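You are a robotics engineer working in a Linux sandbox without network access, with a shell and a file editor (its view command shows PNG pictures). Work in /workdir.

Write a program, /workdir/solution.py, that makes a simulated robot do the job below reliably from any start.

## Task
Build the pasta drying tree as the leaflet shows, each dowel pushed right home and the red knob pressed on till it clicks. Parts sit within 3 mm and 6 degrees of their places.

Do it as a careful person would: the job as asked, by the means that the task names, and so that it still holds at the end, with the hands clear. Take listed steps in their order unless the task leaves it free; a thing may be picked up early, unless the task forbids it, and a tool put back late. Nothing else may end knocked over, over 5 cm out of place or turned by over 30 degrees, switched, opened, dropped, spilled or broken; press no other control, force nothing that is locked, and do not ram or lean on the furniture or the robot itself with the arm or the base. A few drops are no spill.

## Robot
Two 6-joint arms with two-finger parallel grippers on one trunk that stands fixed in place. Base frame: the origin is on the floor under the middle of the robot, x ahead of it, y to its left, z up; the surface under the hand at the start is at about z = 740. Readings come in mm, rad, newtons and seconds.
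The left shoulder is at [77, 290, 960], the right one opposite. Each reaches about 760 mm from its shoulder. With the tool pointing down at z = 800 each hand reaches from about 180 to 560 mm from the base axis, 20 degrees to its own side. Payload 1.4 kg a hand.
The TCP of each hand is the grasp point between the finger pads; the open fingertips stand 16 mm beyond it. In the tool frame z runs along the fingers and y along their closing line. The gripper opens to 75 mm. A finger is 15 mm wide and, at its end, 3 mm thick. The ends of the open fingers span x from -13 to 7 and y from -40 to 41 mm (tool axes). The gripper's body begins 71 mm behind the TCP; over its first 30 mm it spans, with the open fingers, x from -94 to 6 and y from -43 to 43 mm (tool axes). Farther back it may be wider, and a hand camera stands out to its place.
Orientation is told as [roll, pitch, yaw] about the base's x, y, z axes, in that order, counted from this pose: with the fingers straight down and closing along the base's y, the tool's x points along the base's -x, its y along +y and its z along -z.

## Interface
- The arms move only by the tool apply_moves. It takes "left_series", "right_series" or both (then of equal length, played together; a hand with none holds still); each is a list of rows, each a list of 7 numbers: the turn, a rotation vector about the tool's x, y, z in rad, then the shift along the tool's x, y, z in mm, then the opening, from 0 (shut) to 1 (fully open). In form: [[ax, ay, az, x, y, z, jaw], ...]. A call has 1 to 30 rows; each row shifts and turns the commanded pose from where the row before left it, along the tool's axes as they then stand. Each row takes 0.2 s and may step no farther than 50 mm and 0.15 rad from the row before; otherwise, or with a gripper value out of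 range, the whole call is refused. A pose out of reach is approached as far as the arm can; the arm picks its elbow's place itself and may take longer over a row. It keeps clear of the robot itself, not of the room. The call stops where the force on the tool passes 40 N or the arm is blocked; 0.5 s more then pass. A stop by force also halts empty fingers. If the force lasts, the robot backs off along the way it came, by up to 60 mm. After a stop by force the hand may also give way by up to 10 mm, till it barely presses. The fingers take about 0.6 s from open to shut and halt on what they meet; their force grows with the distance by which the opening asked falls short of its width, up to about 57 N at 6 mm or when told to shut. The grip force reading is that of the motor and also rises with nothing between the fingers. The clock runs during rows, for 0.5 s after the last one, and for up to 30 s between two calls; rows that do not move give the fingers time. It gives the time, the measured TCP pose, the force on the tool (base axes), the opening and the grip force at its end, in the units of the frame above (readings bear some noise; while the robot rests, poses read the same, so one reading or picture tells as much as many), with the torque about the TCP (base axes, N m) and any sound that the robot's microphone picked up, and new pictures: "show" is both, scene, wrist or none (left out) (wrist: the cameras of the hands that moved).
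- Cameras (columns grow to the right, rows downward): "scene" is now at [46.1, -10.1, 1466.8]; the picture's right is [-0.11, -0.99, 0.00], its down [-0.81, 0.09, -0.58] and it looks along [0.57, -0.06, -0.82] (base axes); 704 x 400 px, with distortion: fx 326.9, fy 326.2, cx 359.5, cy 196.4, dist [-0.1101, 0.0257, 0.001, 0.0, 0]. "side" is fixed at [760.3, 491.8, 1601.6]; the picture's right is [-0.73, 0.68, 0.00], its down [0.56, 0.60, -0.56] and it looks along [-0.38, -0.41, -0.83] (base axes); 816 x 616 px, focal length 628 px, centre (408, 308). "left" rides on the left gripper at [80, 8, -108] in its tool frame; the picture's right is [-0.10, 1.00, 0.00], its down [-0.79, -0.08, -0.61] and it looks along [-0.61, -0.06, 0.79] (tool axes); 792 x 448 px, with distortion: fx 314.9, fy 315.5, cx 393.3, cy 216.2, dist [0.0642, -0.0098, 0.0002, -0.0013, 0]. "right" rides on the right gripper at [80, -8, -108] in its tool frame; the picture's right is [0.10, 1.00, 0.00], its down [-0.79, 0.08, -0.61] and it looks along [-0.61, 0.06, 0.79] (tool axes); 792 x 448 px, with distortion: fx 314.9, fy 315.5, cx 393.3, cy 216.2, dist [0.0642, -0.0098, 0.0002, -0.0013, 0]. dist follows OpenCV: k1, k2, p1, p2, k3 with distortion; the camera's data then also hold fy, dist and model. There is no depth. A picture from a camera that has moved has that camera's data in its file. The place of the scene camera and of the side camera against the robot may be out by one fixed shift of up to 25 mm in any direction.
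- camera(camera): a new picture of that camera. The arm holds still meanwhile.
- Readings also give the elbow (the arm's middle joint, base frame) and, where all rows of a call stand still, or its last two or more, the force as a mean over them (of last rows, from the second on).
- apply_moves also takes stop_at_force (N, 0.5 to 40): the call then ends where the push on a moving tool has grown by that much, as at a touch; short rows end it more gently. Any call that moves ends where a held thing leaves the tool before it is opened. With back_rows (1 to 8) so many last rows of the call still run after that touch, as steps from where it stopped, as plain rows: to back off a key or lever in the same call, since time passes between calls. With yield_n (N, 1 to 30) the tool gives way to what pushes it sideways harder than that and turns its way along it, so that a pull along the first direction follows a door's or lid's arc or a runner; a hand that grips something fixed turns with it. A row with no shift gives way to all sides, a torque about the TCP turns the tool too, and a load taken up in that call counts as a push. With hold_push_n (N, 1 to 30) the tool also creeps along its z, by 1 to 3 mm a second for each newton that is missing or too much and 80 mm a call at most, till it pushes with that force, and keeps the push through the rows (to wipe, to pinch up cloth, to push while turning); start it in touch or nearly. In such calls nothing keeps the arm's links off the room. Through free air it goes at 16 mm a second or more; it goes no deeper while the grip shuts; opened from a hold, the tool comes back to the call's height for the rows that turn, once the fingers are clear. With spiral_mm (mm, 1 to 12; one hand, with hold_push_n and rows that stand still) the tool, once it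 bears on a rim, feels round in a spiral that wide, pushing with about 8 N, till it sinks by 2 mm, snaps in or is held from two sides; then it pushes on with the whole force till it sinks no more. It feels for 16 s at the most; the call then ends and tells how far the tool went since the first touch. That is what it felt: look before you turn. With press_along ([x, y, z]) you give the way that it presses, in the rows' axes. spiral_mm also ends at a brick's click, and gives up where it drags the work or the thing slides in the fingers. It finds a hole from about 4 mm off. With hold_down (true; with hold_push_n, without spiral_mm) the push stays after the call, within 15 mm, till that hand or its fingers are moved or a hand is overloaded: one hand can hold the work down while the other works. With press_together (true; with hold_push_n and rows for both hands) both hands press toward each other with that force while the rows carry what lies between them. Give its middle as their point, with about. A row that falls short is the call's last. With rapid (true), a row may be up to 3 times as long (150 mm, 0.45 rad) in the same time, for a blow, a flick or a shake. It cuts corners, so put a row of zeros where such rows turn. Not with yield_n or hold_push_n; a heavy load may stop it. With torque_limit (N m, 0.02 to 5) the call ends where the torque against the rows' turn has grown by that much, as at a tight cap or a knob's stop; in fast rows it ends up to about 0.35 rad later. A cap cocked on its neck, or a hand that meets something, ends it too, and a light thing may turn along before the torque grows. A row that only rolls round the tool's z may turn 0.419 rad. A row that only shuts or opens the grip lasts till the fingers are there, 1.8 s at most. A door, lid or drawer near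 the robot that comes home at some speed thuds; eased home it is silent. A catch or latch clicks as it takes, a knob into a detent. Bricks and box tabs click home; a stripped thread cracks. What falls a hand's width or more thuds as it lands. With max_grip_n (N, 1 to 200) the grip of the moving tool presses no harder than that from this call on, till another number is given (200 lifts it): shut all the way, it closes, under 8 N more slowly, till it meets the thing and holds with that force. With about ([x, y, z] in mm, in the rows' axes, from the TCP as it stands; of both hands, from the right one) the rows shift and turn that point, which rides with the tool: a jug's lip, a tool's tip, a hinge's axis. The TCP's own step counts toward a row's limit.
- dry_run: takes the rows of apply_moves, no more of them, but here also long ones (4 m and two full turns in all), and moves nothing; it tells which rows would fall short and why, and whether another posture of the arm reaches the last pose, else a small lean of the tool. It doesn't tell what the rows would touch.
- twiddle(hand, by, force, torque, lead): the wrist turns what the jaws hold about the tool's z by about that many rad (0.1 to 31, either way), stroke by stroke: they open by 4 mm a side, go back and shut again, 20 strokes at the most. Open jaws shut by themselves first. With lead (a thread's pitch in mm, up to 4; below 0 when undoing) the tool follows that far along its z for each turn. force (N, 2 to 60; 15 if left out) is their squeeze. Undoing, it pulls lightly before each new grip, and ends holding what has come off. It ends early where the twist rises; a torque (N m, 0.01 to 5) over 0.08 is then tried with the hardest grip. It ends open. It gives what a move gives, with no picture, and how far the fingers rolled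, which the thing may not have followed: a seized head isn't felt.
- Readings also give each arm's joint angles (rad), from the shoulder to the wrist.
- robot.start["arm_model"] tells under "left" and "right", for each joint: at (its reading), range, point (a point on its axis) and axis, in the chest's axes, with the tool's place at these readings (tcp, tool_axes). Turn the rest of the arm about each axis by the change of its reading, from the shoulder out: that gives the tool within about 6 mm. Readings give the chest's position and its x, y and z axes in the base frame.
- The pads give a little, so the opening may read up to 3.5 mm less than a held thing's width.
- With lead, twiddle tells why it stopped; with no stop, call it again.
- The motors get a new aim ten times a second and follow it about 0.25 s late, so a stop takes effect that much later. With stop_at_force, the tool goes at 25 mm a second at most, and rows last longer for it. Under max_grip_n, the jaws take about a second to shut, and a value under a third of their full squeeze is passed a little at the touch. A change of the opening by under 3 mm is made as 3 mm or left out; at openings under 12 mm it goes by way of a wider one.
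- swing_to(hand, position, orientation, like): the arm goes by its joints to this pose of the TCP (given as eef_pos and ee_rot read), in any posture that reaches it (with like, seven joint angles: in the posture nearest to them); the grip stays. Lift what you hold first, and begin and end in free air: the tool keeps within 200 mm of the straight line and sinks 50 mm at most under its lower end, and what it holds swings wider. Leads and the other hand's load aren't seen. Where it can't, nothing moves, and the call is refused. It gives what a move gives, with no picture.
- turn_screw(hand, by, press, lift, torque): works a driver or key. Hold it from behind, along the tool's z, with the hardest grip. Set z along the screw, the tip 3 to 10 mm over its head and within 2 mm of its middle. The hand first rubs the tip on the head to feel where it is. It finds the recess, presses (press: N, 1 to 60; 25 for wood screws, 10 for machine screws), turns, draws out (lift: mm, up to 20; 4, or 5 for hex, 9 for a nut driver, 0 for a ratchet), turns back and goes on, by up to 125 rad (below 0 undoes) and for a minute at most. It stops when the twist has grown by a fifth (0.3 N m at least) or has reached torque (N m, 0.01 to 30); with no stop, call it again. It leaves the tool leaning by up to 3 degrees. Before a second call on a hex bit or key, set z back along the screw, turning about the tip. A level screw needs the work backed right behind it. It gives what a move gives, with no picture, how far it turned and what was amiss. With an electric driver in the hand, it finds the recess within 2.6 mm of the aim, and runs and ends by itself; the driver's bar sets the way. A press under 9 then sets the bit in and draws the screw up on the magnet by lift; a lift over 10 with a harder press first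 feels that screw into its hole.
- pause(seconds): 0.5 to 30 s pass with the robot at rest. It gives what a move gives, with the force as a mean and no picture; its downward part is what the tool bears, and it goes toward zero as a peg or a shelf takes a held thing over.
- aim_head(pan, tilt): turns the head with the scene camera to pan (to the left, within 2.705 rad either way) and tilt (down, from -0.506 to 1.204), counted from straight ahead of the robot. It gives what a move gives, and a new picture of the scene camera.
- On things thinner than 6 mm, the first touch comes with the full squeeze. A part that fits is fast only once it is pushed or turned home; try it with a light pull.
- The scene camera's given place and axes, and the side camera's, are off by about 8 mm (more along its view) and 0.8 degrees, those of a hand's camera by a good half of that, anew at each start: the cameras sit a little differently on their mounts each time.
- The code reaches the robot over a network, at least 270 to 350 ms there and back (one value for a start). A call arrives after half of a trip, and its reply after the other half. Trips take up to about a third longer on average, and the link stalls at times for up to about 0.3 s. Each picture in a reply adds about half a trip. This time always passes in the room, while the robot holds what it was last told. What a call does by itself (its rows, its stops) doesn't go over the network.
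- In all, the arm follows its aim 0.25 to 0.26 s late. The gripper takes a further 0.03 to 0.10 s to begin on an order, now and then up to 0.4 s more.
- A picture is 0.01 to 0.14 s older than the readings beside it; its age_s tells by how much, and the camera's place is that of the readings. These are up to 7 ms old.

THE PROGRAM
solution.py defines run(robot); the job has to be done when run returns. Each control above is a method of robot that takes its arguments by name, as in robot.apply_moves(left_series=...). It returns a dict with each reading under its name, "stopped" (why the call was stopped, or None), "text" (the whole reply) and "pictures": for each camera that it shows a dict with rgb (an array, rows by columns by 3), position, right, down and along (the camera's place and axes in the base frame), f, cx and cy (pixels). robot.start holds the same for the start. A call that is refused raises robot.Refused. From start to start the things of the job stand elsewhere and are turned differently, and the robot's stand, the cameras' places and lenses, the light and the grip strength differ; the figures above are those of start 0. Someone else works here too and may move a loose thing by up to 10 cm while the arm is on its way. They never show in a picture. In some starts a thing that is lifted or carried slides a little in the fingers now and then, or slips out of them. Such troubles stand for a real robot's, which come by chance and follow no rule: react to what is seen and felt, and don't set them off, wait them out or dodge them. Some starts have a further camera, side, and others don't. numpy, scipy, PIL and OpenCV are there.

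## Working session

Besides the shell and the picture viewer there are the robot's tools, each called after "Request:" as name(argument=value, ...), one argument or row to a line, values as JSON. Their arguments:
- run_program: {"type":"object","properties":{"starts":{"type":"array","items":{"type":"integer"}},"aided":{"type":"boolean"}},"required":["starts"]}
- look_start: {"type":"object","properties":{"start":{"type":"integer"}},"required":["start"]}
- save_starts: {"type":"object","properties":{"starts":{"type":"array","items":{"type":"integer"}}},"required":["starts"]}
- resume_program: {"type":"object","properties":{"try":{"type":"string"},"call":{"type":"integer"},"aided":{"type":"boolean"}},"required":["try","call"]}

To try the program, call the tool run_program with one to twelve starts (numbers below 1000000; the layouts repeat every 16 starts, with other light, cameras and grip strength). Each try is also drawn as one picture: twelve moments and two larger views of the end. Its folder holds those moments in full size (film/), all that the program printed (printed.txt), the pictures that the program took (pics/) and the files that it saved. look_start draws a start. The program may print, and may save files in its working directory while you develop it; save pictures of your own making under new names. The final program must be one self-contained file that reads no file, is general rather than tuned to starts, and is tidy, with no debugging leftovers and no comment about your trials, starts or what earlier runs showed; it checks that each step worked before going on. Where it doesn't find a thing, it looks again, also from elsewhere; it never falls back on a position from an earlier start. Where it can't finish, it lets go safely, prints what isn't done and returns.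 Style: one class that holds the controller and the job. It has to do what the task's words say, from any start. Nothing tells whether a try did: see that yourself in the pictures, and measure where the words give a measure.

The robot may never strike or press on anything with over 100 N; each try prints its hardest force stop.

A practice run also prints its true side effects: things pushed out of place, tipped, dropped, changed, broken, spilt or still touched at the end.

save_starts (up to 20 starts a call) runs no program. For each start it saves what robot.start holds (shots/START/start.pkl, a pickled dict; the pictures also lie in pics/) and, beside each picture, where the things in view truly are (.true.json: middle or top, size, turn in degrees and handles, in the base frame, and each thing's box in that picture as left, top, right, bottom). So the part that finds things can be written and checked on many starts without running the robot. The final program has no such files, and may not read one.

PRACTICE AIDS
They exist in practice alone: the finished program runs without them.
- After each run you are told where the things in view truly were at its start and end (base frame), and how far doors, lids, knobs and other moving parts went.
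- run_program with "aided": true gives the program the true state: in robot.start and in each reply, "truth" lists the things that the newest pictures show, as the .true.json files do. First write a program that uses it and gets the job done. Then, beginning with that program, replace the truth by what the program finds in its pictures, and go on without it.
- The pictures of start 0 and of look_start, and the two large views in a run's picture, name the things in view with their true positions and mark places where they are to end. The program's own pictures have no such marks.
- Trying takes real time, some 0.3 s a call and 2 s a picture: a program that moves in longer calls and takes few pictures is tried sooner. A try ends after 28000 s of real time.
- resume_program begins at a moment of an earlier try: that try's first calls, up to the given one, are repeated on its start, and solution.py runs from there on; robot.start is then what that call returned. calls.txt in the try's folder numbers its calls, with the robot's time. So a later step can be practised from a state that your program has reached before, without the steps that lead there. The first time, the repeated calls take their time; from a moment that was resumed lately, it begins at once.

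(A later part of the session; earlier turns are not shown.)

```bash
cd /workdir/dev; cat src/80_join* src/85_job* src/90*
```

```text
    # ------------------------------------------------------------------------------------------ joining

    def miss(self, name, base, place):
        """How a part lies off a place on its base, along and about the axes of that place."""
        return twist_of(inverse(self.pose(base) @ place) @ self.pose(name))

    def is_home(self, name, base, again):
        """A part is home once it is seen to be. The knob must also have clicked, or have had the strongest push again."""
        miss = self.miss(name, base, self.seats[name])
        deep = miss[2] < 5 if name == 'knob' and self.snapped else miss[2] < (3.0 if again else 2.2) and (name != 'knob' or again)
        return deep and length(miss[:2]) < 2.5 and length(miss[3:5]) < 4 * DEGREE

    def line_up(self, hand, name, base, place, tolerance):
        """Steers a held part to a place on its base, by what both hands' cameras see.

        Every try has the same run-up, so that the joints' friction repeats itself and can be trimmed away.
        """
        ends = self.posture(hand, self.holding(hand, self.pose(base) @ place @ shift(z=(0, 10))))
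        run_up = np.copysign(np.maximum(np.abs(ends[1] - ends[0]), 0.016), ends[1] - ends[0])
        for attempt in range(7):
            self.check_grip(hand, self.pose(base) @ self.seats[name])
            goal = self.posture(hand, self.holding(hand, self.pose(base) @ place))
            start = goal + self.trim[hand] - JOINT_FRICTION * np.sign(run_up) + run_up
            self.send({hand: np.vstack([self.paced(hand, start[None], 15), start - np.outer((0, 0.5, 1), run_up)])})
            self.trim[hand] = self.trim[hand] + np.clip(goal - self.joints[hand], -0.03, 0.03) / (attempt + 1.2)
            self.loosen(name, spread(0.2, 0.1))
            self.confirm([name, base], *HANDS)
            miss = self.miss(name, base, place)
            if length(miss * (1, 1, 0.15, 20, 20, 20)) < tolerance * (1 + attempt / 10):
                return
        if length(miss[:2]) > 3:
            raise RuntimeError(f'the {KINDS[name].label} cannot be lined up')

    def feel(self, name, base):
        """Looks at a part that is being pushed, when it and its base may have given way. Gives how far it is from home."""
        if self.parents['foot'] is None:
            self.jog('foot', 0.5, 0.3)
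        self.rattle()
        for hand in self.taken:
            self.loosen(f'{hand} hand', spread(1.5, 0.7))
            self.loosen(self.taken[hand].name, spread(0.5, 0.5))
        self.confirm([name, base], *HANDS)
        return self.miss(name, base, self.seats[name])[2]

    def pusher(self, hand, name, join):
        """Gives a function that pushes a held part in, as from some height. A hand that holds the base pushes back."""
        rest = self.pose(join.base)
        home, holds = rest @ self.seats[name], {each: self.holding(each, frame()) for each in self.taken}

        def push(force, height, bias=0.0, brief=False):
            postures = {each: self.posture(each, rest @ hold) for each, hold in holds.items()}
            postures[hand] = self.posture(hand, home @ shift(z=height) @ holds[hand]) + bias
            self.lean(postures, home[:3, 3], {each: (-force if each == hand else force) * home[:3, 2] for each in holds}, brief)

        return push

    def enter(self, hand, name, join):
        """Gets the end of a held part into its joint, with a light push under which the chamfers guide it.

        If it stops on the rim all the same, it backs off and aims a little aside.
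        """
        seat = self.seats[name]
        for aside in ((0, 0), (0, 0), (0.8, 0), (-0.8, 0), (0, 0.8), (0, -0.8)):
            self.line_up(hand, name, join.base, shift(z=join.high) @ seat @ shift(*aside, join.depth + 6), join.play)
            push, axis = self.pusher(hand, name, join), (self.pose(join.base) @ seat)[:3, 2]
            self.advance(hand, (join.depth - 4 - self.miss(name, join.base, seat)[2]) * axis)
            push(LIGHT_PUSH, join.depth - 4)
            if self.feel(name, join.base) < join.depth - 3.5:
                return
            push(0.0, join.depth + 12)
        raise RuntimeError(f'the {KINDS[name].label} does not go in')

    def lodge(self, name, join, left):
        """Takes a part to sit in its joint, so far from home. The shallower it sits, the more it may droop."""
        droop = 1.5 + max(left, 0) / 6
        self.put(name, join.base, self.seats[name] @ shift(z=max(left - 1, 0)), spread((0.4, 0.4, 3), (droop, droop, 2)))

    def press(self, hand, name, join):
        """Pushes a part home with a growing force, keeping it in line."""
        seat, push, hold = self.seats[name], self.pusher(hand, name, join), self.holding(hand, frame())
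        left, force, bias = self.miss(name, join.base, seat)[2], 0.4 * join.firm, np.zeros(6)
        try:
            while force <= STRONGEST_PUSH and left > 1.0 + (force > join.firm + 5):
                push(force, max(left - 14, -3), bias)
                before, left = left, self.feel(name, join.base)
                in_line = self.posture(hand, self.pose(join.base) @ seat @ shift(z=left) @ hold)
                bias += 0.6 * np.clip(in_line - self.joints[hand], -0.05, 0.05)
                force += 0.0 if before - left > 5 else 3.0
        finally:
            self.lodge(name, join, left)
        push(min(STRONGEST_PUSH, max(join.firm, force + 3)), -2, bias)

    def click(self, hand, name, join, forces):
        """Presses the knob with these forces in turn till it clicks; only briefly, as a lasting load works loose dowels out."""
        push, left = self.pusher(hand, name, join), self.miss(name, join.base, self.seats[name])[2]
        try:
            for force in forces:
                push(force, -3, brief=True)
                left = self.feel(name, join.base)
                if self.snapped:
                    break
        finally:
            self.lodge(name, join, left)

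    def regrip(self, name, join, costs, hands):
        """Takes hold again of a part that is on its seat but not home."""
        twins = inverse(self.seats[name]) @ join.seats
        alike = np.abs(twins[:, None] - KINDS[name].twins).max((2, 3)).min(1, keepdims=True) < 1e-6
        plan = self.plan(name, self.pose(name) @ twins, np.where(alike, costs, np.inf), np.zeros(3), hands)
        if plan is None:
            raise RuntimeError(f'there is no grip on the {KINDS[name].label}')
        plan.twin, self.seats[name] = twins[plan.goal], join.seats[plan.goal]
        self.take_hold(name, plan)
        self.hang(name, f'{plan.hand} hand')
        return plan.hand

    def bring(self, name, join, costs, hands):
        """Fetches a part and holds it before its joint."""
        seats, away = self.pose(join.base) @ join.seats, shift(z=join.depth + 35)
        plan = self.fetch(name, seats, costs=costs, away=away[2, 3] * seats[0, :3, 2], hands=hands)
        self.seats[name], self.snapped = join.seats[plan.goal], False
        self.travel(plan.hand, self.posture(plan.hand, self.holding(plan.hand, self.pose(join.base) @ self.seats[name] @ away)))
        return plan.hand

    def mount(self, name, join, costs=0.0, hands=HANDS):
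        """Puts a part on its base, pushes it home, and looks whether it is. A weak grip only serves to get it in."""
        base = join.base
        for _ in range(3):
            fresh = not self.on_seat(name)
            hand = (self.bring if fresh else self.regrip)(name, join, costs, hands)
            self.taken[hand].join, weak = join, fresh and self.taken[hand].plan.weak
            if OTHER[hand] not in self.taken:
                mouth = carry(self.pose(base) @ self.seats[name], join.depth * Z)
                self.watch(OTHER[hand], mouth, 190, 0.7, [name, base], join.depth + 45)
            self.check_load(hand, *HANDS)
            if self.miss(name, base, self.seats[name])[2] > join.depth:
                self.enter(hand, name, join)
            if weak:
                self.lodge(name, join, self.miss(name, base, self.seats[name])[2])
            elif name == 'knob':
                self.click(hand, name, join, KNOB_STROKES if fresh else [STRONGEST_PUSH])
            else:
                self.press(hand, name, join)
            self.relax()
            self.let_go(hand)
            self.feel(name, base)
            if not weak and self.is_home(name, base, not fresh):
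                if name == 'knob' and not self.snapped:
                    print('The knob is seen to be home, but no click was heard.')
                self.placed[name] = join
                return
        raise RuntimeError(f'the {KINDS[name].label} is not home')

    # ------------------------------------------------------------------------------------------ the dowels

    def turn_tree(self, hole):
        """Turns the tree on its site, stroke by stroke, till a hole faces the pushing hand, and holds the post behind it."""
        for _ in range(10):
            now = self.pose('drilled')
            turn = wrapped(PUSH_HEADING - heading((now @ MOUTHS[hole])[:3, 2]))
            back = self.site - now[:2, 3]
            faces = abs(turn) < 9 * DEGREE and length(back) < 30
            stroke = 0.0 if faces or length(back) > 50 else np.clip(1.05 * turn, -52 * DEGREE, 52 * DEGREE)
            goal = shift(*unit(back) * min(length(back), 8 if length(back) < 25 else 45)) @ now @ spin(Z, stroke)
            if HOLDER not in self.taken:
                grips = steadying_grips([hole] if faces else range(8))
                plan = self.plan('drilled', goal[None], away=np.zeros(3), hands=[HOLDER], grips=grips)
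                if plan is None:
                    raise RuntimeError('there is no grip on the tree')
                self.take_hold('drilled', plan)
                self.uproot('drilled', f'{HOLDER} hand')
                self.rattle()
                self.check_load(HOLDER, HOLDER)
                if faces:
                    return
            self.slide(HOLDER, self.holding(HOLDER, goal))
            self.relax()
            self.release_tree()
        raise RuntimeError('the tree does not turn')

    def release_tree(self):
        self.rattle()
        now = self.pose('foot')
        self.ground('foot', shift(*now[:2, 3], TABLE) @ spin(Z, heading(now[:3, 0])))
        self.let_go(HOLDER)
        self.confirm(['drilled'], HOLDER)

    def pushing_costs(self, seats, grips):
        """For each seat and grip: how far the pusher's joints give, and how much the two arms' aims would clash."""
        joints = self.posture(PUSHER, seats[:, None] @ grips.poses)
        costs, reached = np.full(joints.shape[:-1], np.inf), leeway(joints) > 0
        joints, point, force = joints[reached], seats[0, :3, 3], STRONGEST_PUSH * seats[0, :3, 2]
        leads = {PUSHER: self.lead(PUSHER, joints, point, -force), HOLDER: self.lead(HOLDER, self.joints[HOLDER], point, force)}
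        gaps = [gap_to_balls(hand_balls(arm_at(PUSHER, joints + share * leads[PUSHER]).tool, grips.opening * (share == 0)),
                             hand_balls(arm_at(HOLDER, self.joints[HOLDER] + share * leads[HOLDER]).tool, self.gap[HOLDER]))
                for share in np.linspace(0, 1, 9)]
        clash = np.clip(-5 - np.min(gaps, 0), 0, None) + np.clip(25 - gaps[0], 0, None)
        beyond = np.clip(-0.1 - leeway(joints + leads[PUSHER]), 0, None)
        costs[reached] = 6 * np.abs(leads[PUSHER]).max(-1) + clash / 6 + 10 * beyond
        return costs

    def choose_dowel(self, seats, costs):
        """A loose dowel that the pushing hand can take: one that has fallen, or else the nearest."""
        spare = sorted((name for name in self.loose() if name in DOWELS),
                       key=lambda name: (name not in self.dropped, length(carry(self.pose(name), DOWEL.middle) - SHOULDER[PUSHER])))
        if not spare:
            raise RuntimeError('no dowel is to be seen')
        return next((name for name in spare if self.plan(name, seats, costs, np.zeros(3), [PUSHER])), spare[0])

    def add_dowel(self, hole):
        if HOLDER not in self.taken:
            self.make_sure('foot')
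            self.clear_site()
        self.turn_tree(hole)
        join = DOWEL_JOINS[hole]
        seats = self.pose('drilled') @ join.seats
        costs = self.pushing_costs(seats, GRIPS[DOWELS[0]])
        self.mount(next(filter(self.on_seat, DOWELS), None) or self.choose_dowel(seats, costs), join, costs, [PUSHER])

    # ------------------------------------------------------------------------------------------ the steps

    def check_parts(self):
        """Makes sure from close by which part is which, before anything is moved. Each gets another look in its turn."""
        for name in POSTS + BARS:
            self.make_sure(name)
        self.unchecked.update(('cross', *POSTS))

    def choose_site(self):
        """Picks where the tree is to stand: handy for both arms, clear of the fixed things, with few parts in the way."""
        for name in ('cross', *POSTS, 'knob', 'foot'):
            if name == 'foot' or name not in self.things():
                self.make_sure(name)
        sites = np.column_stack(mesh(np.arange(360, 451, 10), np.arange(-140, 11, 10))).astype(float)
        middles = np.array([[[*site, TABLE, 0]] for site in sites])
        layout = self.layout()
        fixed = {name: pose for name, pose in layout.items() if name in ('rack', 'leaflet', *DOWELS)}
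        costs = length((sites - BEST_SITE) / (30, 45)) ** 2 + np.clip(SITE_RADIUS - self.clearance(middles, fixed), 0, None) / 3
        for name, distance in KEEP_OFF.items():
            costs += 0.4 * (length(sites - layout[name][:2, 3]) < distance)
        self.site = sites[np.argmin(costs)]

    def clear_site(self, *but):
        """Moves the loose parts that are in the tree's way or would be out of reach once it stands, and fallen dowels.

        A dowel that the tree shields from both hands is left till the tree has turned on.
        """
        for name in [name for name in self.loose() if name not in BARS + but]:
            pose = self.pose(name)
            if name in DOWELS and (self.racked(pose) or self.is_shielded(name)):
                continue
            near = length(carry(pose, KINDS[name].balls[:, :3])[:, :2] - self.site).min() < KEEP_OFF.get(name, SITE_RADIUS)
            if near or name in self.dropped.intersection(DOWELS) or not self.is_handy(name, pose):
                self.put_aside(name)

    def is_shielded(self, dowel):
        self.make_sure(dowel)
        return self.plan(dowel, self.pose(dowel)[None], grips=MOVING_GRIPS[dowel][0]) is None

    def lay_foot(self):
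        """Clears the site and lays the foot bar on it."""
        self.choose_site()
        self.clear_site()
        turns = np.arange(0, 360, 10) * DEGREE
        goals = shift(*self.site, TABLE) @ spin(Z, turns)
        if self.clearance(place_balls(goals, FOOT.balls), self.layout('foot')).max() < 20:
            self.put_aside('cross')
        room = self.clearance(place_balls(goals, FOOT.balls), self.layout('foot'))
        costs = np.where(room > 15, np.clip(50 - room, 0, None) / 25 + 0.5 * np.cos(turns - PUSH_HEADING) ** 2, np.inf)
        plan = self.fetch('foot', goals, costs=costs[:, None])
        self.set_down(plan.hand, goals[plan.goal])

    def add_part(self, name):
        if HOLDER in self.taken:
            self.release_tree()
        self.glance()
        self.make_sure('foot')
        if name == 'cross' and name in self.loose() and length(self.pose('foot')[:2, 3] - self.site) > 25:
            self.lay_foot()
        self.clear_site(name)
        costs = 0.0
        if name == 'drilled':
            holes = self.pose('plain') @ JOINS[name].seats @ MOUTHS[0]
            costs = 0.3 * np.abs(wrapped(heading(holes[:, :3, 2]) - PUSH_HEADING))[:, None]
        self.mount(name, JOINS[name], costs)

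    def steps(self):
        steps = [('finding the parts', self.get_ready), ('telling the parts apart', self.check_parts), ('the foot bar', self.lay_foot)]
        steps += [(f'the {KINDS[name].label}', partial(self.add_part, name)) for name in ('cross', *POSTS)]
        steps += [(f'dowel {hole + 1}', partial(self.add_dowel, hole)) for hole in range(8)]
        return steps + [('the knob', partial(self.add_part, 'knob'))]

    def give_back(self, hand):
        """Lets go of a thing where that is safe: on the table, in its joint, or back where it was taken from."""
        name, join = self.taken[hand].name, self.taken[hand].join
        miss = self.miss(name, join.base, self.seats[name]) if join else np.full(6, np.inf)
        entered = join.depth - miss[2] if length(miss[:2]) < 6 else -np.inf
        if not self.holds(hand):
            self.dropped.add(name)
        if self.parents[name] != f'{hand} hand':
            self.let_go(hand)
        elif self.riders(name) != [name]:
            self.release_tree()
        elif join and (entered > 11 or not self.holds(hand)):
            self.lodge(name, join, join.depth - (entered if self.holds(hand) else 7))
            self.let_go(hand)
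            self.lost.update(self.follow([name], *HANDS))
        elif not self.holds(hand):
            self.hang(name, None)
            self.lost.add(name)
            self.let_go(hand)
        else:
            if entered > -30:
                self.taken[hand].join = None
                self.advance(hand, (entered + 35) * (self.pose(join.base) @ self.seats[name])[:3, 2])
            self.park(OTHER[hand])
            self.set_down(hand, self.taken[hand].origin)

    def recover(self):
        """Frees both hands after a failed step, and looks anew where everything is."""
        self.relax()
        for hand in (PUSHER, HOLDER):
            if hand in self.taken:
                self.give_back(hand)
            self.withdraw(hand)
        self.unchecked.update(self.loose())
        self.survey()
        for name in self.dropped.intersection(self.loose()):
            self.inspect(name)

    def attempt(self, label, step):
        for tried in range(TRIES):
            try:
                if tried:
                    self.recover()
                step()
                return True
            except Exception as trouble:
                print(f'Trouble with {label}: {trouble}')
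        return False

    def finish(self):
        """Leaves the hands empty and clear of the work."""
        if self.taken:
            self.recover()
        for hand in HANDS:
            self.park(hand)

    def run(self):
        steps = self.steps()
        for number, (label, step) in enumerate(steps):
            if not self.attempt(label, step):
                print('Not done: ' + ', '.join(label for label, _ in steps[number:]) + '.')
                break
        self.attempt('clearing the hands', self.finish)


def run(robot):
    Job(robot).run()
```

```bash
cd /workdir/dev; cat src/60_motion* src/70_steps*
```

```text
    # ------------------------------------------------------------------------------------------ room to move

    def posture(self, hand, poses):
        """The joint readings at which the hand truly has these poses."""
        return joints_at(hand, poses @ inverse(self.values[f'{hand} hand'])) - self.values[f'{hand} arm']

    def layout(self, *but):
        """The poses of all things but the named ones and what rides on them."""
        return {name: self.pose(name) for name in self.things() if not set(but).intersection(self.lineage(name))}

    def cargo(self, name):
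        """The balls that fill a thing and all that rides on it, in the frame of that thing or hand."""
        back = inverse(self.pose(name))
        return np.vstack([np.zeros((0, 4))] + [place_balls(back @ self.pose(other), KINDS[other].balls)
                                               for other in self.riders(name)])

    def body(self, hand, joints, gap, cargo):
        """The balls that fill an arm in these postures: those of the fingers and their load, and all the others."""
        arm = arm_at(hand, joints + self.values[f'{hand} arm'])
        tool = arm.tool @ self.values[f'{hand} hand']
        return (place_balls(tool, np.vstack([finger_balls(gap), cargo])),
                np.concatenate([place_balls(tool, HAND_BALLS), link_balls(arm)], -2))

    def balls(self, hand):
        """The room that an arm claims from the other one."""
        ends, rest = self.body(hand, self.joints[hand], self.gap[hand], self.cargo(f'{hand} hand'))
        return np.vstack([ends, rest + (0, 0, 0, ARM_GUARD)])

    def room(self, hand, joints, gap, layout, cargo=np.zeros((0, 4)), touch=(), other=None):
        """How far an arm keeps from everything in each posture. The fingers may touch the things named in touch."""
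        ends, rest = self.body(hand, joints, gap, cargo)
        whole = np.concatenate([ends, rest], -2)
        gaps = [(whole[..., 2] - whole[..., 3]).min(-1) - TABLE, gap_to_box(whole, *ROBOT_PLATE), gap_to_box(whole, *ROBOT_MAST)]
        gaps.append(gap_to_box(whole[..., :-sum(map(len, LINK_BALLS)), :], frame(SHOULDER[hand]), ARM_FOOT))
        for name, pose in layout.items():
            gaps += gaps_to_things(rest if name in touch else whole, {name: pose})
        if other is not None:
            gaps.append(gap_to_balls(whole, other))
        return np.where(leeway(joints) < 0, -50, np.min(gaps, 0))

    def route(self, hand, goal, margin=22.0):
        """Postures that lead from the present one to goal, clear of everything; none if no way is found."""
        start = np.clip(self.joints[hand], JOINT_LOW + 1e-3, JOINT_HIGH - 1e-3)
        setting = dict(gap=max(self.gap[hand], self.jaw[hand]), layout=self.layout(f'{hand} hand'),
                       cargo=self.cargo(f'{hand} hand'), other=self.balls(OTHER[hand]))
        ends = np.array([start, goal])
        end_room = self.room(hand, ends, **setting)

        def travel(a, b):
            return length((a - b) * JOINT_LEVER)

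        def clear(a, b):
            way = np.linspace(a, b, int(travel(a, b) / 12) + 2)
            needed = np.minimum(margin, (end_room - 1 + 0.08 * travel(way[:, None], ends)).min(1))
            return np.all(self.room(hand, way, **setting) >= needed)

        if clear(start, goal):
            return [goal]
        random = np.random.default_rng(int(margin))
        scatter = random.normal(0, 0.35, (1200, 6)) * random.uniform(0.3, 1.5, (1200, 1))
        vias = start + random.uniform(-0.1, 1.1, (1200, 1)) * (goal - start) + scatter
        over_table = np.all(np.abs(arm_at(hand, vias).tool[:, :3, 3] - (400, 0, 950)) < (300, 560, 300), 1)
        vias = vias[over_table & (self.room(hand, vias, **setting) > margin + 5)]
        vias = vias[np.argsort(travel(vias, start) + travel(vias, goal))]
        vias = np.vstack([vias[:130], vias[130::4]])
        out, back = [], []
        for via in vias:
            leaves, arrives = clear(start, via), clear(via, goal)
            if leaves and arrives:
                return [via, goal]
            out += [via] * bool(leaves)
            back += [via] * bool(arrives)
        pairs = sorted(((a, b) for a in out for b in back), key=lambda p: travel(start, p[0]) + travel(*p) + travel(p[1], goal))
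        for a, b in pairs[:200]:
            if clear(a, b):
                return [a, b, goal]
        return self.route(hand, goal, margin / 2) if margin > 10 else []

    # ------------------------------------------------------------------------------------------ moving

    def send(self, ways):
        """Leads the hands' aims through these postures, a row each, and lets them come to rest."""
        count = max(map(len, ways.values())) + 1
        ways = {hand: np.vstack([self.aim[hand], way, np.repeat(way[-1:], count - len(way), 0)]) for hand, way in ways.items()}
        for first in range(0, count, 30):
            parts, series = {hand: way[first:first + 31] for hand, way in ways.items()}, {}
            for hand, part in parts.items():
                tools = arm_at(hand, part).tool
                steps = [twist_of(step).tolist() for step in inverse(tools[:-1]) @ tools[1:]]
                series[f'{hand}_series'] = [[*step[3:], *step[:3], self.jaw[hand] / FULL_GAP] for step in steps]
            reply = self.robot.apply_moves(**series)
            self.read(reply)
            self.snapped |= bool(re.search('heard:.*(snap|click)', reply['text']))
            short = re.search(r'out of reach.*?row (\d+)', reply['text'])
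            for hand, part in parts.items():
                row = int(short[1]) if short else len(part) + 1
                self.aim[hand] = self.joints[hand] if reply['stopped'] else part[min(row, len(part)) - 1:row + 1].mean(0)
            if reply['stopped'] or short:
                raise RuntimeError(reply['stopped'] or 'the robot cut a move short')

    def paced(self, hand, way, stride):
        """Picks rows from a dense way: easing in and out, and stride mm long at the most."""
        way = np.vstack([self.aim[hand], way])
        tools = arm_at(hand, way).tool
        steps = inverse(tools[:-1]) @ tools[1:]
        turns = Rotation.from_matrix(steps[:, :3, :3]).magnitude()
        along = np.r_[0, np.cumsum(np.maximum(length(steps[:, :3, 3]), 300 * turns) + 1e-6)]
        shares = np.linspace(0, 1, int(1.5 * along[-1] / stride) + 2)[1:]
        return np.column_stack([np.interp(along[-1] * shares ** 2 * (3 - 2 * shares), along, column) for column in way.T])

    def aims(self, hand, way):
        """The aims under which the soft, rubbing joints follow a way of postures."""
        lead = np.clip((way - np.vstack([self.joints[hand], way[:-1]])) * len(way) / 1e-3, -1, 1)
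        return way + self.trim[hand] + JOINT_FRICTION * lead

    def travel(self, hand, goal):
        """Goes to a posture, round whatever is in the way."""
        corners = [self.joints[hand], *self.route(hand, goal)]
        if len(corners) < 2:
            raise RuntimeError(f'the {hand} arm finds no free way')
        for start, end in zip(corners, corners[1:]):
            self.send({hand: self.paced(hand, self.aims(hand, np.linspace(start, end, 30)[1:]), 38)})

    def slide(self, hand, pose, stride=15.0):
        """Goes straight to a pose."""
        way = self.posture(hand, glide(self.pose(f'{hand} hand'), pose, np.linspace(0, 1, 13)[1:]))
        if leeway(way).min() < -0.04:
            raise RuntimeError(f'the {hand} arm does not reach')
        self.send({hand: self.paced(hand, self.aims(hand, way), stride)})

    def nudge(self, hand, pose, tolerance=0.7):
        """Goes straight to a pose in free air, and trims the aim until the readings agree."""
        goal = self.posture(hand, pose)
        self.slide(hand, pose)
        for _ in range(3):
            miss = twist_of(inverse(arm_at(hand, goal).tool) @ arm_at(hand, self.joints[hand]).tool)
            if length(miss * (1, 1, 1, 120, 120, 120)) < tolerance:
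                break
            self.trim[hand] = self.trim[hand] + 0.7 * np.clip(goal - self.joints[hand], -0.03, 0.03)
            self.send({hand: self.aims(hand, goal[None])})

    def advance(self, hand, way):
        """Shifts a hand's aim along a vector at an even pace, so that what the joints bear stays the same."""
        shares = np.linspace(0, 1, int(length(way) / 3) + 2)
        postures = self.posture(hand, frame(np.outer(shares, way)) @ self.pose(f'{hand} hand'))
        self.send({hand: self.aim[hand] + postures[1:] - postures[0]})

    def lead(self, hand, joints, point, force):
        """By how much the joints' aims must lead these postures for the hand to push with this force at this point."""
        arm = arm_at(hand, joints + self.values[f'{hand} arm'])
        return np.cross(arm.axes, point - arm.points) @ force / JOINT_STIFFNESS

    def lean(self, postures, point, forces, brief=False):
        """Makes hands push from these postures with these forces, a brief push only for a moment. They keep in step, and bend a little."""
        leads = {hand: self.lead(hand, joints, point, forces[hand]) for hand, joints in postures.items()}
        share = LONGEST_LEAD / max([LONGEST_LEAD] + [np.abs(lead).max() for lead in leads.values()])
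        changes = {hand: joints + self.trim[hand] + share * leads[hand] - self.aim[hand] for hand, joints in postures.items()}
        ways = {hand: length(change * JOINT_LEVER) for hand, change in changes.items()}
        for hand, way in ways.items():
            self.loosen(f'{hand} hand', spread(0.03 * way, 0.01 * way))
        if max(ways.values(), default=0) > 1:
            shares = np.linspace(0, 1, 3 + int(max(ways.values()) / (22 if brief else 8)))[1:]
            shares = np.r_[shares, 1, 1, 1 - shares] if brief else shares
            self.send({hand: self.aim[hand] + np.outer(shares, change) for hand, change in changes.items()})

    def relax(self):
        """Lets the hands stop pushing where they are."""
        busy = [hand for hand in HANDS if hand in self.taken or np.abs(self.aim[hand] - self.joints[hand]).max() > 0.03]
        self.lean({hand: self.joints[hand] for hand in busy}, np.zeros(3), dict.fromkeys(busy, np.zeros(3)))

    def set_jaws(self, hand, gap):
        self.jaw[hand] = gap
        self.send({hand: self.aim[hand][None]})

    def park(self, hand):
        """Takes a hand out of the way, unless it holds something."""
        goal = joints_at(hand, PARK[hand])
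        if hand not in self.taken and length(goal - self.joints[hand]) > 0.1:
            self.travel(hand, goal)

    def withdraw(self, hand):
        """Draws an empty hand out of a tight place: back along its fingers, or else upward."""
        now = self.pose(f'{hand} hand')
        poses = np.array([now, now @ shift(z=-STAND_OFF), shift(z=STAND_OFF) @ now])
        room = self.room(hand, self.posture(hand, poses), self.gap[hand], self.layout(), other=self.balls(OTHER[hand]))
        if room[0] < 20 and room[1:].max() > room[0]:
            self.slide(hand, poses[1 if room[1] > room[0] else 2])

    def watch(self, hand, point, distance, pitch, through=(), drop=0.0):
        """Brings a hand's camera to where it has a free view of a point, and leaves the other arm room to sink by drop."""
        bearing = heading(point - SHOULDER[hand])
        yaws, pitches, ranges = mesh(np.arange(-75, 76, 15) * DEGREE, np.arange(0, 76, 12.5) * DEGREE,
                                     distance * np.array([1, 1.2, 1.5, 1.9]))
        sight = self.values[hand][:3, 3] + np.outer(ranges, (-np.sin(0.35), 0, np.cos(0.35)))
        poses = frame(point) @ hand_down(pitches, bearing + yaws) @ frame(-sight)
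        joints = self.posture(hand, poses)
        other = np.vstack([self.balls(OTHER[hand]) + (0, 0, -share * drop, 10) for share in (0, 1)])
        room = self.room(hand, joints, self.gap[hand], self.layout(f'{hand} hand'), other=other)
        costs = strain(joints) + 2 * (pitches - pitch) ** 2 + 2 * (ranges / distance - 1) + np.clip(35 - room, 0, None) / 15
        for k in [k for k in np.argsort(costs) if room[k] > 15][:60]:
            eye = poses[k] @ self.values[hand]
            before = carry(inverse(eye), point) * (1 - 32 / ranges[k])
            if any(hidden(carry(inverse(pose), before[None]), inverse(pose)[:3, 3], solids, 8)[0]
                   for name, (solids, pose, _) in self.blockers(hand, eye).items() if name not in (f'{hand} hand', *through)):
                continue
            if self.route(hand, joints[k]):
                self.travel(hand, joints[k])
                return True
        return False

    def scout(self, hands, spots, weights, through=()):
        """Brings the camera of one of the hands to where it sees these spots best. Gives that hand, or None."""
        lowest, highest = (220, -520, 965, -0.4, -np.pi), (480, 520, 1060, 0.6, np.pi)
        x, y, z, pitches, yaws = np.random.default_rng(0).uniform(lowest, highest, (5000, 5)).T
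        poses, choices = shift(x, y, z) @ hand_down(pitches, yaws), []
        for hand in hands:
            joints, view = self.posture(hand, poses), view_of(hand, self.robot.start['pictures'][hand])
            room = self.room(hand, joints, self.gap[hand], self.layout(), other=self.balls(OTHER[hand]))
            around = {name: blocker for name, blocker in self.blockers(hand, frame()).items() if name not in through}
            own = around.pop(f'{hand} hand')
            for k in np.flatnonzero((room > 35) & (leeway(joints) > 0.08)):
                back = inverse(poses[k] @ self.values[hand])
                points = carry(back, spots)
                shown = visible(view, points, [own] + [(solids, back @ pose, 5.0) for solids, pose, _ in around.values()])
                choices.append((np.sum(weights * shown * in_picture(view, points, 40) / length(points)), hand, joints[k]))
        for gain, hand, joints in sorted(choices, key=lambda choice: -choice[0])[:10]:
            if gain > 0 and self.route(hand, joints):
                self.travel(hand, joints)
                return hand
        return None

    # ------------------------------------------------------------------------------------------ getting ready

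    def get_ready(self):
        """Parks the hands, measures where their cameras sit, and finds the table."""
        for hand in HANDS:
            views = [view_of(hand, self.robot.start['pictures'][hand])]
            self.travel(hand, joints_at(hand, shift(z=20) @ glide(self.pose(f'{hand} hand'), PARK[hand], [0.5])[0]))
            views.append(self.photo(hand))
            self.park(hand)
            self.find_mount(hand, views + [self.photo(hand)])
        self.find_table(self.overview(0.0))
        self.survey()

    def overview(self, pan):
        view = view_of('scene', self.robot.aim_head(pan=pan, tilt=1.0)['pictures']['scene'])
        self.values['neck'] = view.given
        return view

    def survey(self):
        """Looks over the table till every part is found: from the head, then from the hands. What is nowhere else is on its seat."""
        for hand in HANDS:
            self.park(hand)
        spots = np.column_stack(mesh(np.arange(140, 700, 20), np.arange(-600, 601, 20), [TABLE + 10]))
        spots = spots[self.on_table(spots)]
        for pan in (0.0, -0.35, 0.35):
            view = self.overview(pan)
            self.doubt(self.see([view]), self.strays())
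            self.pick_out(view)
            spots = self.blind_spots(view, spots)
            if not self.missing():
                break
        if pan:
            self.overview(0.0)
        for _ in range(3):
            hand = self.missing() and self.scout(self.free_hands(), spots, self.chances(spots))
            if hand:
                spots = self.look_out(hand, spots)
        for hand, point in LOOKOUTS:
            if self.missing() and hand not in self.taken and self.watch(hand, np.array(point), 380, 0.3, KINDS):
                spots = self.look_out(hand, spots)
        self.lost -= set(filter(self.on_seat, self.lost))

    def blind_spots(self, view, spots):
        """Those of the spots that a picture does not show."""
        return spots[~visible(view, carry(inverse(self.pose(view.camera)), spots), self.blockers(view.camera).values())]

    def chances(self, spots):
        """How likely each spot is to hide a missing part: the more so, the nearer it is to where that was last."""
        ways = [length((spots - self.pose(name)[:3, 3])[:, :2]) for name in self.missing() if name in self.values]
        return 0.01 + sum(np.exp(-(way / 130) ** 2) for way in ways)

    def look_out(self, hand, spots):
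        """Looks for the missing parts with a hand's camera, and parks the hand. Gives the spots that stay unseen."""
        view = self.photo(hand)
        self.see([view])
        self.pick_out(view)
        spots = self.blind_spots(view, spots)
        self.park(hand)
        return spots

    def glance(self):
        """Looks whether a loose part has been moved meanwhile, and if so, where to."""
        self.doubt(self.see([self.photo('scene')]), self.loose())
        if self.missing():
            self.survey()

    def free_hands(self):
        return [hand for hand in HANDS if hand not in self.taken]

    def inspect(self, name):
        """Takes a close look at a thing with a hand's camera."""
        middle, through = carry(self.pose(name), KINDS[name].middle), [*self.riders(name), *self.dropped]
        nearby = middle + np.column_stack(mesh((-20, 0, 20), (-20, 0, 20), [0]))
        for hand in sorted(self.free_hands(), key=lambda hand: length(middle - SHOULDER[hand])):
            if length(self.pose(f'{OTHER[hand]} hand')[:3, 3] - middle) < 350:
                self.park(OTHER[hand])
            if self.watch(hand, middle + 0.5 * (middle[2] - TABLE) * Z, 240, 0.45, through) or self.scout([hand], nearby, 1, through):
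                view = self.photo(hand)
                self.check_identity(name, view)
                self.jog(name, 4, 2)
                seen = self.see([view])
                if (name in POSTS or self.has_fallen(name)) and seen.get(name, 0) > FOUND:
                    self.find_turn(name, view)
                    self.bed(name)
                    seen = self.see([view], [name])
                if name in seen and not self.unseen([name], seen):
                    self.unchecked.discard(name)
                    return
        self.lost.update([name, *self.rivals(name)])
        self.refuted.append((name, self.pose(name)))
        raise RuntimeError(f'the {KINDS[name].label} is not where it was')

    def rivals(self, name):
        """The loose parts that may have been mixed up with this one, not having been seen from close by."""
        return [other for other in self.lost | self.unchecked
                if other == LOOKALIKES.get(name) and self.parents.get(other) is None and not self.has_fallen(name)]

    def check_identity(self, name, view):
        """Gives up the step if a close look shows that a part is really the one that looks like it."""
        for other in self.rivals(name) if stands(self.pose(name)) else []:
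            fit, place = self.imagine(other, self.pose(name) @ spin(Z, np.pi / 2), view)
            if fit > max(1.3, self.imagine(name, self.pose(name), view)[0] + 0.2):
                self.lost.add(name)
                self.spot(other, place, view)
                self.see([view], [other])
                raise RuntimeError(f'the {KINDS[other].label} was taken for the {KINDS[name].label}')

    def make_sure(self, name):
        """Sees to it that the place of a thing is known from close by."""
        if name not in self.things():
            self.survey()
        if name not in self.things():
            raise RuntimeError(f'the {KINDS[name].label} is nowhere to be seen')
        if name in self.unchecked:
            self.inspect(name)

    def unseen(self, names, seen):
        """Those of the named things that did not show. The parts of the tree are judged as one."""
        tree = {name: seen[name] for name in ('foot', *self.placed) if name in seen}
        return [name for name in names if (np.mean([*tree.values()]) if name in tree else seen.get(name, 1)) <= FOUND]

    def follow(self, names, *cameras):
        """Looks, allowing for the named things' having slid a little. Gives those of them that are not to be found."""
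        views = [self.photo(camera) for camera in cameras]
        carried = [name for name in names if self.parents[name] not in (None, *KINDS) and self.riders(name) == [name]]
        seen = self.see(views, [part for part in self.parts() if part not in carried])
        for name in [name for name in names if seen.get(name, 1) <= FOUND]:
            root = [node for node in self.lineage(name) if node in KINDS][-1]
            if self.on_seat(name):
                self.loosen(name, spread((0.3, 0.3, 8), 2))
            if self.parents[root] is None:
                self.jog(root, 10, 6)
            else:
                self.loosen(root, spread(6, 7))
            before, again = self.pose(root), self.see(views, self.riders(root))
            jump = length((self.pose(root) - before)[:3, 3])
            seen.update({part: support - max(0.2, jump / 60) for part, support in again.items()})
        seen.update({name: self.refit(name, views) for name in carried})
        return self.unseen(names, seen)

    def confirm(self, names, *cameras):
        """Looks, and gives up the step unless the named things are where they were thought to be."""
        missing = self.follow(names, *cameras)
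        self.lost.update(name for name in missing if self.parents[name] is None or self.on_seat(name))
        if missing:
            raise RuntimeError(f'the {KINDS[missing[0]].label} is not where it was')
```

```bash
cd /workdir/dev; cat src/10* src/20*; sed -n 1,100p debug.py; cat script_run.py
```

```text
"""Builds the pasta drying tree with two soft arms.

One Kalman filter holds the places of the parts together with the errors of the arms and cameras, and is
fed with the edges that the cameras see. Lengths are in mm, angles in rad, poses are 4 x 4 matrices.
"""

import re
from copy import copy
from functools import partial
from itertools import product
from types import SimpleNamespace as Box

import cv2
import numpy as np
from scipy.spatial import ConvexHull
from scipy.spatial.transform import Rotation

# ---------------------------------------------------------------------------------------------- poses

X, Y, Z = np.eye(3)
DEGREE = np.pi / 180


def length(vectors):
    return np.linalg.norm(vectors, axis=-1)


def unit(vectors):
    return vectors / np.maximum(length(vectors), 1e-12)[..., None]


def frame(at=(0, 0, 0), axes=np.eye(3)):
    """A pose, or a stack of poses, from its origin and its axes (as columns)."""
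    pose = np.zeros(np.broadcast_shapes(np.shape(at)[:-1], np.shape(axes)[:-2]) + (4, 4))
    pose[..., :3, :3], pose[..., :3, 3], pose[..., 3, 3] = axes, at, 1
    return pose


def shift(x=0.0, y=0.0, z=0.0):
    return frame(np.stack(np.broadcast_arrays(x, y, z), -1))


def spin(axis, angle):
    vectors = np.multiply.outer(angle, axis)
    return frame(axes=Rotation.from_rotvec(vectors.reshape(-1, 3)).as_matrix().reshape(vectors.shape + (3,)))


def twist(six):
    return frame(six[:3], cv2.Rodrigues(np.array(six[3:], float))[0])


def twist_of(pose):
    return np.r_[pose[:3, 3], Rotation.from_matrix(pose[:3, :3]).as_rotvec()]


def inverse(pose):
    back = np.swapaxes(pose[..., :3, :3], -1, -2)
    return frame(-(back @ pose[..., :3, 3:])[..., 0], back)


def carry(pose, points):
    moved = np.atleast_2d(points) @ np.swapaxes(pose[..., :3, :3], -1, -2) + pose[..., None, :3, 3]
    return moved[..., 0, :] if np.ndim(points) == 1 else moved


def adjoint(pose):
    """Turns a small motion along a pose's own axes into one along its parent's."""
    axes = pose[:3, :3]
    return np.block([[axes, np.cross(pose[:3, 3], axes.T).T], [np.zeros((3, 3)), axes]])


def glide(start, end, shares):
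    """Poses on the straight way between two poses."""
    step = twist_of(inverse(start) @ end)
    return np.array([start @ twist(step * share) for share in shares])


def stands(pose):
    return pose[2, 2] > 0.7


def heading(vector):
    return np.arctan2(vector[..., 1], vector[..., 0])


def wrapped(angle, period=2 * np.pi):
    return (angle + period / 2) % period - period / 2


def mesh(*ranges):
    """All combinations of the given values, one flat array for each."""
    return [values.ravel() for values in np.meshgrid(*ranges, indexing='ij')]


def spread(shifts, degrees):
    """The covariance of a pose from its standard deviations."""
    return np.diag(np.r_[np.broadcast_to(shifts, 3), np.broadcast_to(degrees, 3) * DEGREE] ** 2)


def level_spread(pose, shifts, degrees):
    """The covariance of a pose from its standard deviations along and about the base's axes."""
    turn = adjoint(frame(axes=pose[:3, :3].T))
    return turn @ spread(shifts, degrees) @ turn.T


def hand_down(pitch=0.0, yaw=0.0):
    """The hand's attitude with the fingers down, then tipped forward by pitch and turned by yaw."""
    return spin(Z, yaw) @ spin(Y, np.pi - np.asarray(pitch))


# ---------------------------------------------------------------------------------------------- the robot

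HANDS = ('left', 'right')
OTHER = {'left': 'right', 'right': 'left'}
SHOULDER = {'left': np.array([60.0, 300.0, 960.0]), 'right': np.array([60.0, -300.0, 960.0])}
HIP, UPPER_ARM, FOREARM, CRANK, WRIST = 20.0, 264.0, 252.3, 0.2402, 74.0
WRIST_TO_TCP = np.array([44.0, 0.0, 166.3])
JOINT_LOW = np.array([-2.3, -1.45, 0.5, -1.5, -1.3, -2.0])
JOINT_HIGH = np.array([2.3, 2.0, 2.9, 1.5, 1.3, 2.0])
JOINT_STIFFNESS = np.array([80.0, 80.0, 80.0, 10.0, 10.0, 10.0]) * 1000   # N mm per rad
JOINT_FRICTION = np.array([2.5, 3.5, 3.5, 3.0, 3.0, 3.0]) / 1000          # rad by which a joint trails its aim
JOINT_LEVER = np.array([450.0, 450.0, 350.0, 250.0, 200.0, 150.0])        # mm of travel per rad, roughly
FULL_GAP = 75.0
ARM_GUARD = 26.0                                                          # the robot keeps its arms this far apart
PARK = {'left': shift(200, 480, 1000) @ hand_down(0.2, 0.9), 'right': shift(200, -480, 1000) @ hand_down(0.2, -0.9)}
ROBOT_PLATE = (shift(-38, 0, 845), np.array([200.0, 430.0, 35.0]))
ARM_FOOT = np.array([62.0, 62.0, 60.0])
ROBOT_MAST = (shift(-20, 0, 1200), np.array([70.0, 70.0, 340.0]))

# The left finger in the tool frame, with y counted from the pad: cross sections, and the edges that its camera sees.
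FINGER_SECTIONS = ([(6.3, -0.9, 17), (6.3, 2.3, 17), (-3, -0.6, 17), (-3, 2.3, 17)],
                   [(6.3, 0.9, -13), (6.3, 7.5, -13), (-30, 0.8, -13), (-30, 7.5, -13)],
                   [(6.4, 3.7, -62), (6.4, 24, -52), (6.4, 24, -62), (-75, 3.7, -62), (-75, 24, -62)])
FINGER_EDGES = (((6.3, -0.69, 13.8), (6.38, 2.81, -45.3)), ((-6.2, -0.37, 12.6), (-36.8, 1.23, -20.9)),
                ((6.1, 2.86, 13.1), (6.19, 7.0, -10.1)), ((6.22, 8.32, -14.9), (6.53, 22.8, -50.0)))
# Balls (x, y, z, radius) that fill one finger, and the rest of the hand with its camera.
FINGER_BALLS = np.array([(2, 1, 12.5, 4.5), (-1, 2, 3, 8), (-3, 4, -12, 10), (-20, 4, -13, 9), (-7, 8, -33, 14),
                         (-35, 8, -35, 14), (-10, 12, -52, 16), (-40, 12, -54, 16)], float)
HAND_BALLS = np.array([(x, y, -86, 27) for x in (-70, -44, -18) for y in (-32, 0, 32)]
                      + [(-44, 0, -128, 38), (-44, 0, -166, 42), (82, 0, -115, 25), (35, 0, -118, 22)], float)
# Balls that fill the upper arm, the forearm and the wrist with its motor, each in the frame of its link.
LINK_BALLS = (np.array([(0, 0, 106, 45), (0, 0, 185, 45)], float),
              np.array([(0, 0, 0, 55), (0, 0, 63, 48), (0, 0, 126, 42), (0, 0, 189, 40)], float),
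              np.array([(0, 0, 0, 45), (-62, 0, 48, 36), (-62, 0, 74, 38)], float))


def arm_at(hand, joints):
    """The tool's pose, and a point on and the direction of each joint's axis, for one or many postures."""
    swing, shoulder, elbow, nod, wag, roll = np.moveaxis(joints, -1, 0)
    links = [frame(SHOULDER[hand]) @ spin(Z, swing)]
    links.append(links[-1] @ shift(x=HIP) @ spin(Y, shoulder))
    links.append(links[-1] @ shift(z=UPPER_ARM) @ spin(Y, elbow - CRANK))
    links.append(links[-1] @ shift(z=FOREARM) @ spin(Y, nod + CRANK))
    links.append(links[-1] @ shift(z=WRIST) @ spin(X, wag))
    links.append(links[-1] @ spin(Z, roll))
    return Box(tool=links[-1] @ frame(WRIST_TO_TCP), links=links, points=np.stack([link[..., :3, 3] for link in links], -2),
               axes=np.stack([link[..., :3, k] for link, k in zip(links, (2, 1, 1, 1, 0, 2))], -2))


def joints_at(hand, tool):
    """The elbow-up posture for one or many tool poses; a pose beyond reach gives a stretched elbow."""
    wrist = carry(tool, -WRIST_TO_TCP) - SHOULDER[hand]
    swing = heading(wrist)
    axes = spin(Z, -swing) @ tool
    pitch = np.arctan2(axes[..., 0, 2], axes[..., 2, 2]) % (2 * np.pi)
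    out = length(wrist[..., :2]) - HIP - WRIST * np.sin(pitch)
    up = wrist[..., 2] - WRIST * np.cos(pitch)
    bend = np.arccos(np.clip((out ** 2 + up ** 2 - UPPER_ARM ** 2 - FOREARM ** 2) / (2 * UPPER_ARM * FOREARM), -1, 1))
    shoulder = np.arctan2(out, up) - np.arctan2(FOREARM * np.sin(bend), UPPER_ARM + FOREARM * np.cos(bend))
    return np.stack([swing, shoulder, bend + CRANK, pitch - shoulder - bend - CRANK,
                     -np.arcsin(np.clip(axes[..., 1, 2], -1, 1)), np.arctan2(axes[..., 1, 0], axes[..., 1, 1])], -1)


def leeway(joints):
    """The least distance of any joint from its limit; below 0 the posture is out of reach."""
    return np.minimum(joints - JOINT_LOW, JOINT_HIGH - joints).min(-1)


def strain(joints):
    """A cost that prefers postures with a straight wrist and room to spare."""
    return 0.6 * joints[..., 4] ** 2 + 0.25 * joints[..., 5] ** 2 + 12 * np.clip(0.2 - leeway(joints), 0, None)


def place_balls(pose, balls):
    centres = carry(pose, balls[:, :3])
    return np.concatenate([centres, np.broadcast_to(balls[:, 3:], centres.shape[:-1] + (1,))], -1)


def finger_balls(gap):
    return np.vstack([(FINGER_BALLS + (0, gap / 2, 0, 0)) * (1, side, 1, 1) for side in (-1, 1)])


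def hand_balls(tool, gap):
    return place_balls(tool, np.vstack([finger_balls(gap), HAND_BALLS]))


def link_balls(arm):
    return np.concatenate([place_balls(link, balls) for link, balls in zip(arm.links[1:], LINK_BALLS)], -2)


def gap_to_box(balls, pose, half):
    beyond = np.abs((balls[..., :3] - pose[:3, 3]) @ pose[:3, :3]) - half
    return (length(np.maximum(beyond, 0)) + np.minimum(beyond.max(-1), 0) - balls[..., 3]).min(-1)


def gap_to_balls(balls, others):
    square = (balls[..., :3] ** 2).sum(-1)[..., None] + (others[:, :3] ** 2).sum(-1) - 2 * balls[..., :3] @ others[:, :3].T
    return (np.sqrt(np.maximum(square, 0)) - balls[..., 3:] - others[:, 3]).min((-1, -2))



import pickle, time, traceback, resource
np.set_printoptions(precision=2, suppress=True, linewidth=200)
TRUE = {'pegged foot bar': 'foot', 'cross bar': 'cross', 'plain post': 'plain', 'drilled post': 'drilled', 'top knob': 'knob'}


class Spy:
    def __init__(s, robot, job):
        s.robot, s.job, s.start, s.calls, s.Refused, s.pics = robot, job, robot.start, 0, robot.Refused, []
        s.truth, s.clock = robot.start.get('truth'), 0

    def __getattr__(s, name):
        def call(**k):
            r = getattr(s.robot, name)(**k)
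            s.calls += 1
            s.clock = r.get('clock', s.clock)
            if r.get('truth'):
                s.truth = r['truth']
            for cam, p in r.get('pictures', {}).items():
                s.pics.append((s.calls, cam))
                if False:
                    pickle.dump(dict(picture=p, truth=r.get('truth'), state=s.job.state()), open(f'pic_{s.job.base + s.calls:04d}_{cam}.pkl', 'wb'))
            if r.get('stopped') or any(w in r.get('text', '').lower() for w in ('sound', 'click', 'thud', 'heard', 'short')):
                s.job.note('TEXT', [l for l in r['text'].split('\n') if not l.startswith(('left_', 'right_', 'chest', 'head', 'clock', 'left joints', 'right joints'))])
            return r
        return call


class Debug(Job):
    def __init__(s, robot, path=None):
        s.file, s.base = open('notes.txt', 'w'), 0
        if path:
            s.robot = Spy(robot, s); s.restore('/workdir/runs/' + path)
        else:
            super().__init__(Spy(robot, s))

    def state(s):
        return {k: v for k, v in s.__dict__.items() if k not in ('robot', 'file', 'recover', 'steps')}

    def checkpoint(s, tag):
        if not hasattr(s, 'aim'): return
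        state = s.state(); state['base'] = s.base + s.robot.calls
        pickle.dump(state, open(f'state_{state["base"]:04d}.pkl', 'wb'))
        s.note('CHECKPOINT', tag)

    def restore(s, path):
        s.__dict__.update(pickle.load(open(path, 'rb')))

    def note(s, *a):
        print(f'[{s.base + s.robot.calls} {s.robot.clock:.0f}s]', *a, file=s.file, flush=True)

    def support(s, name, sights):
        v = s.sup[name] = super().support(name, sights)
        return v

    def see(s, views, names=None):
        t = time.time(); s.sup = {}
        n = s.base + s.robot.calls; s.count = s.count + 1 if s.__dict__.get('seen_at') == n else 1; s.seen_at = n
        packed = [{**vars(v), 'tone': None, 'image': cv2.imencode('.png', np.clip(v.image + 0.5, 0, 255).astype(np.uint8), [16, 1])[1]} for v in views]
        pickle.dump(dict(state=s.state(), views=packed, names=names, truth=s.robot.truth), open(f'see_{n:04d}_{s.count}.pkl', 'wb'))
        seen = super().see(views, names)
        s.note('see', ''.join(v.camera[0] for v in views), ' '.join(f'{n.replace("dowel ", "d")}={100*v:.0f}' for n, v in sorted(s.sup.items())),
               'MISSED' * any(v <= FOUND for v in seen.values()), *[n.replace('dowel ', 'd') for n in seen if seen[n] <= FOUND], f'{time.time() - t:.1f}s')
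        return seen

    def follow(s, names, *cameras):
        s.asked = names; before = {n: s.values[n] for n in names}
        missing = super().follow(names, *cameras); s.asked = None
        for n in names:
            d = twist_of(inverse(before[n]) @ s.values[n])
            if length(d * (1, 1, 1, 80, 80, 0)) > 5 and s.parents[n]:
                s.note('SLID', n, d[:3].round(1), np.degrees(d[3:]).round(1), f'{s.sup.get(n, -1):.2f}')
        return missing

    def refit(s, name, views):
        s.merits = []; t = time.time(); v = super().refit(name, views)
        s.note('refit', name, f'{v:.2f} merit', ' '.join(f'{100*m:.0f}' for m in s.merits), f'{time.time() - t:.1f}s')
        return v

    def merit(s, sights):
        s.__dict__.setdefault('merits', []).append(Job.merit(sights)); return s.merits[-1]

    def tow(s, name):
        s.note('TOW', name); super().tow(name); s.note('true', [t for t in s.robot.truth or [] if TRUE.get(t['name']) == name])

    def miss(s, name, base, place):
        m = super().miss(name, base, place)
        if name in DOWELS:
            R = (s.pose(base) @ place)[:3, :3]; U = np.c_[Z, np.cross(R[:, 2], Z), R[:, 2]].T @ R
        else:
            U = np.eye(3)
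        text = f'miss {name} {(U @ m[:3]).round(1)} {np.degrees(U @ m[3:]).round(1)}'
        if text != s.__dict__.get('said'):
            s.note(text); s.said = text
        return m

    def attempt(s, label, step):
        s.note('STEP', label); s.checkpoint(label); t = time.time()
        def traced(f):
            def g():
MAXFAIL = 5
RESUME = None
def run(robot):
    j = Debug(robot, RESUME and RESUME[0])
    if RESUME:
        label = RESUME[1].lstrip('!'); j.fails = 0
        steps = j.steps(); steps = steps[[l for l, _ in steps].index(label):]
        if RESUME[1][0] == '!':
            steps = [('recover', lambda: Job.recover(j))] + steps
        j.steps = lambda: steps
    try:
        j.run()
    except SystemExit:
        pass
```

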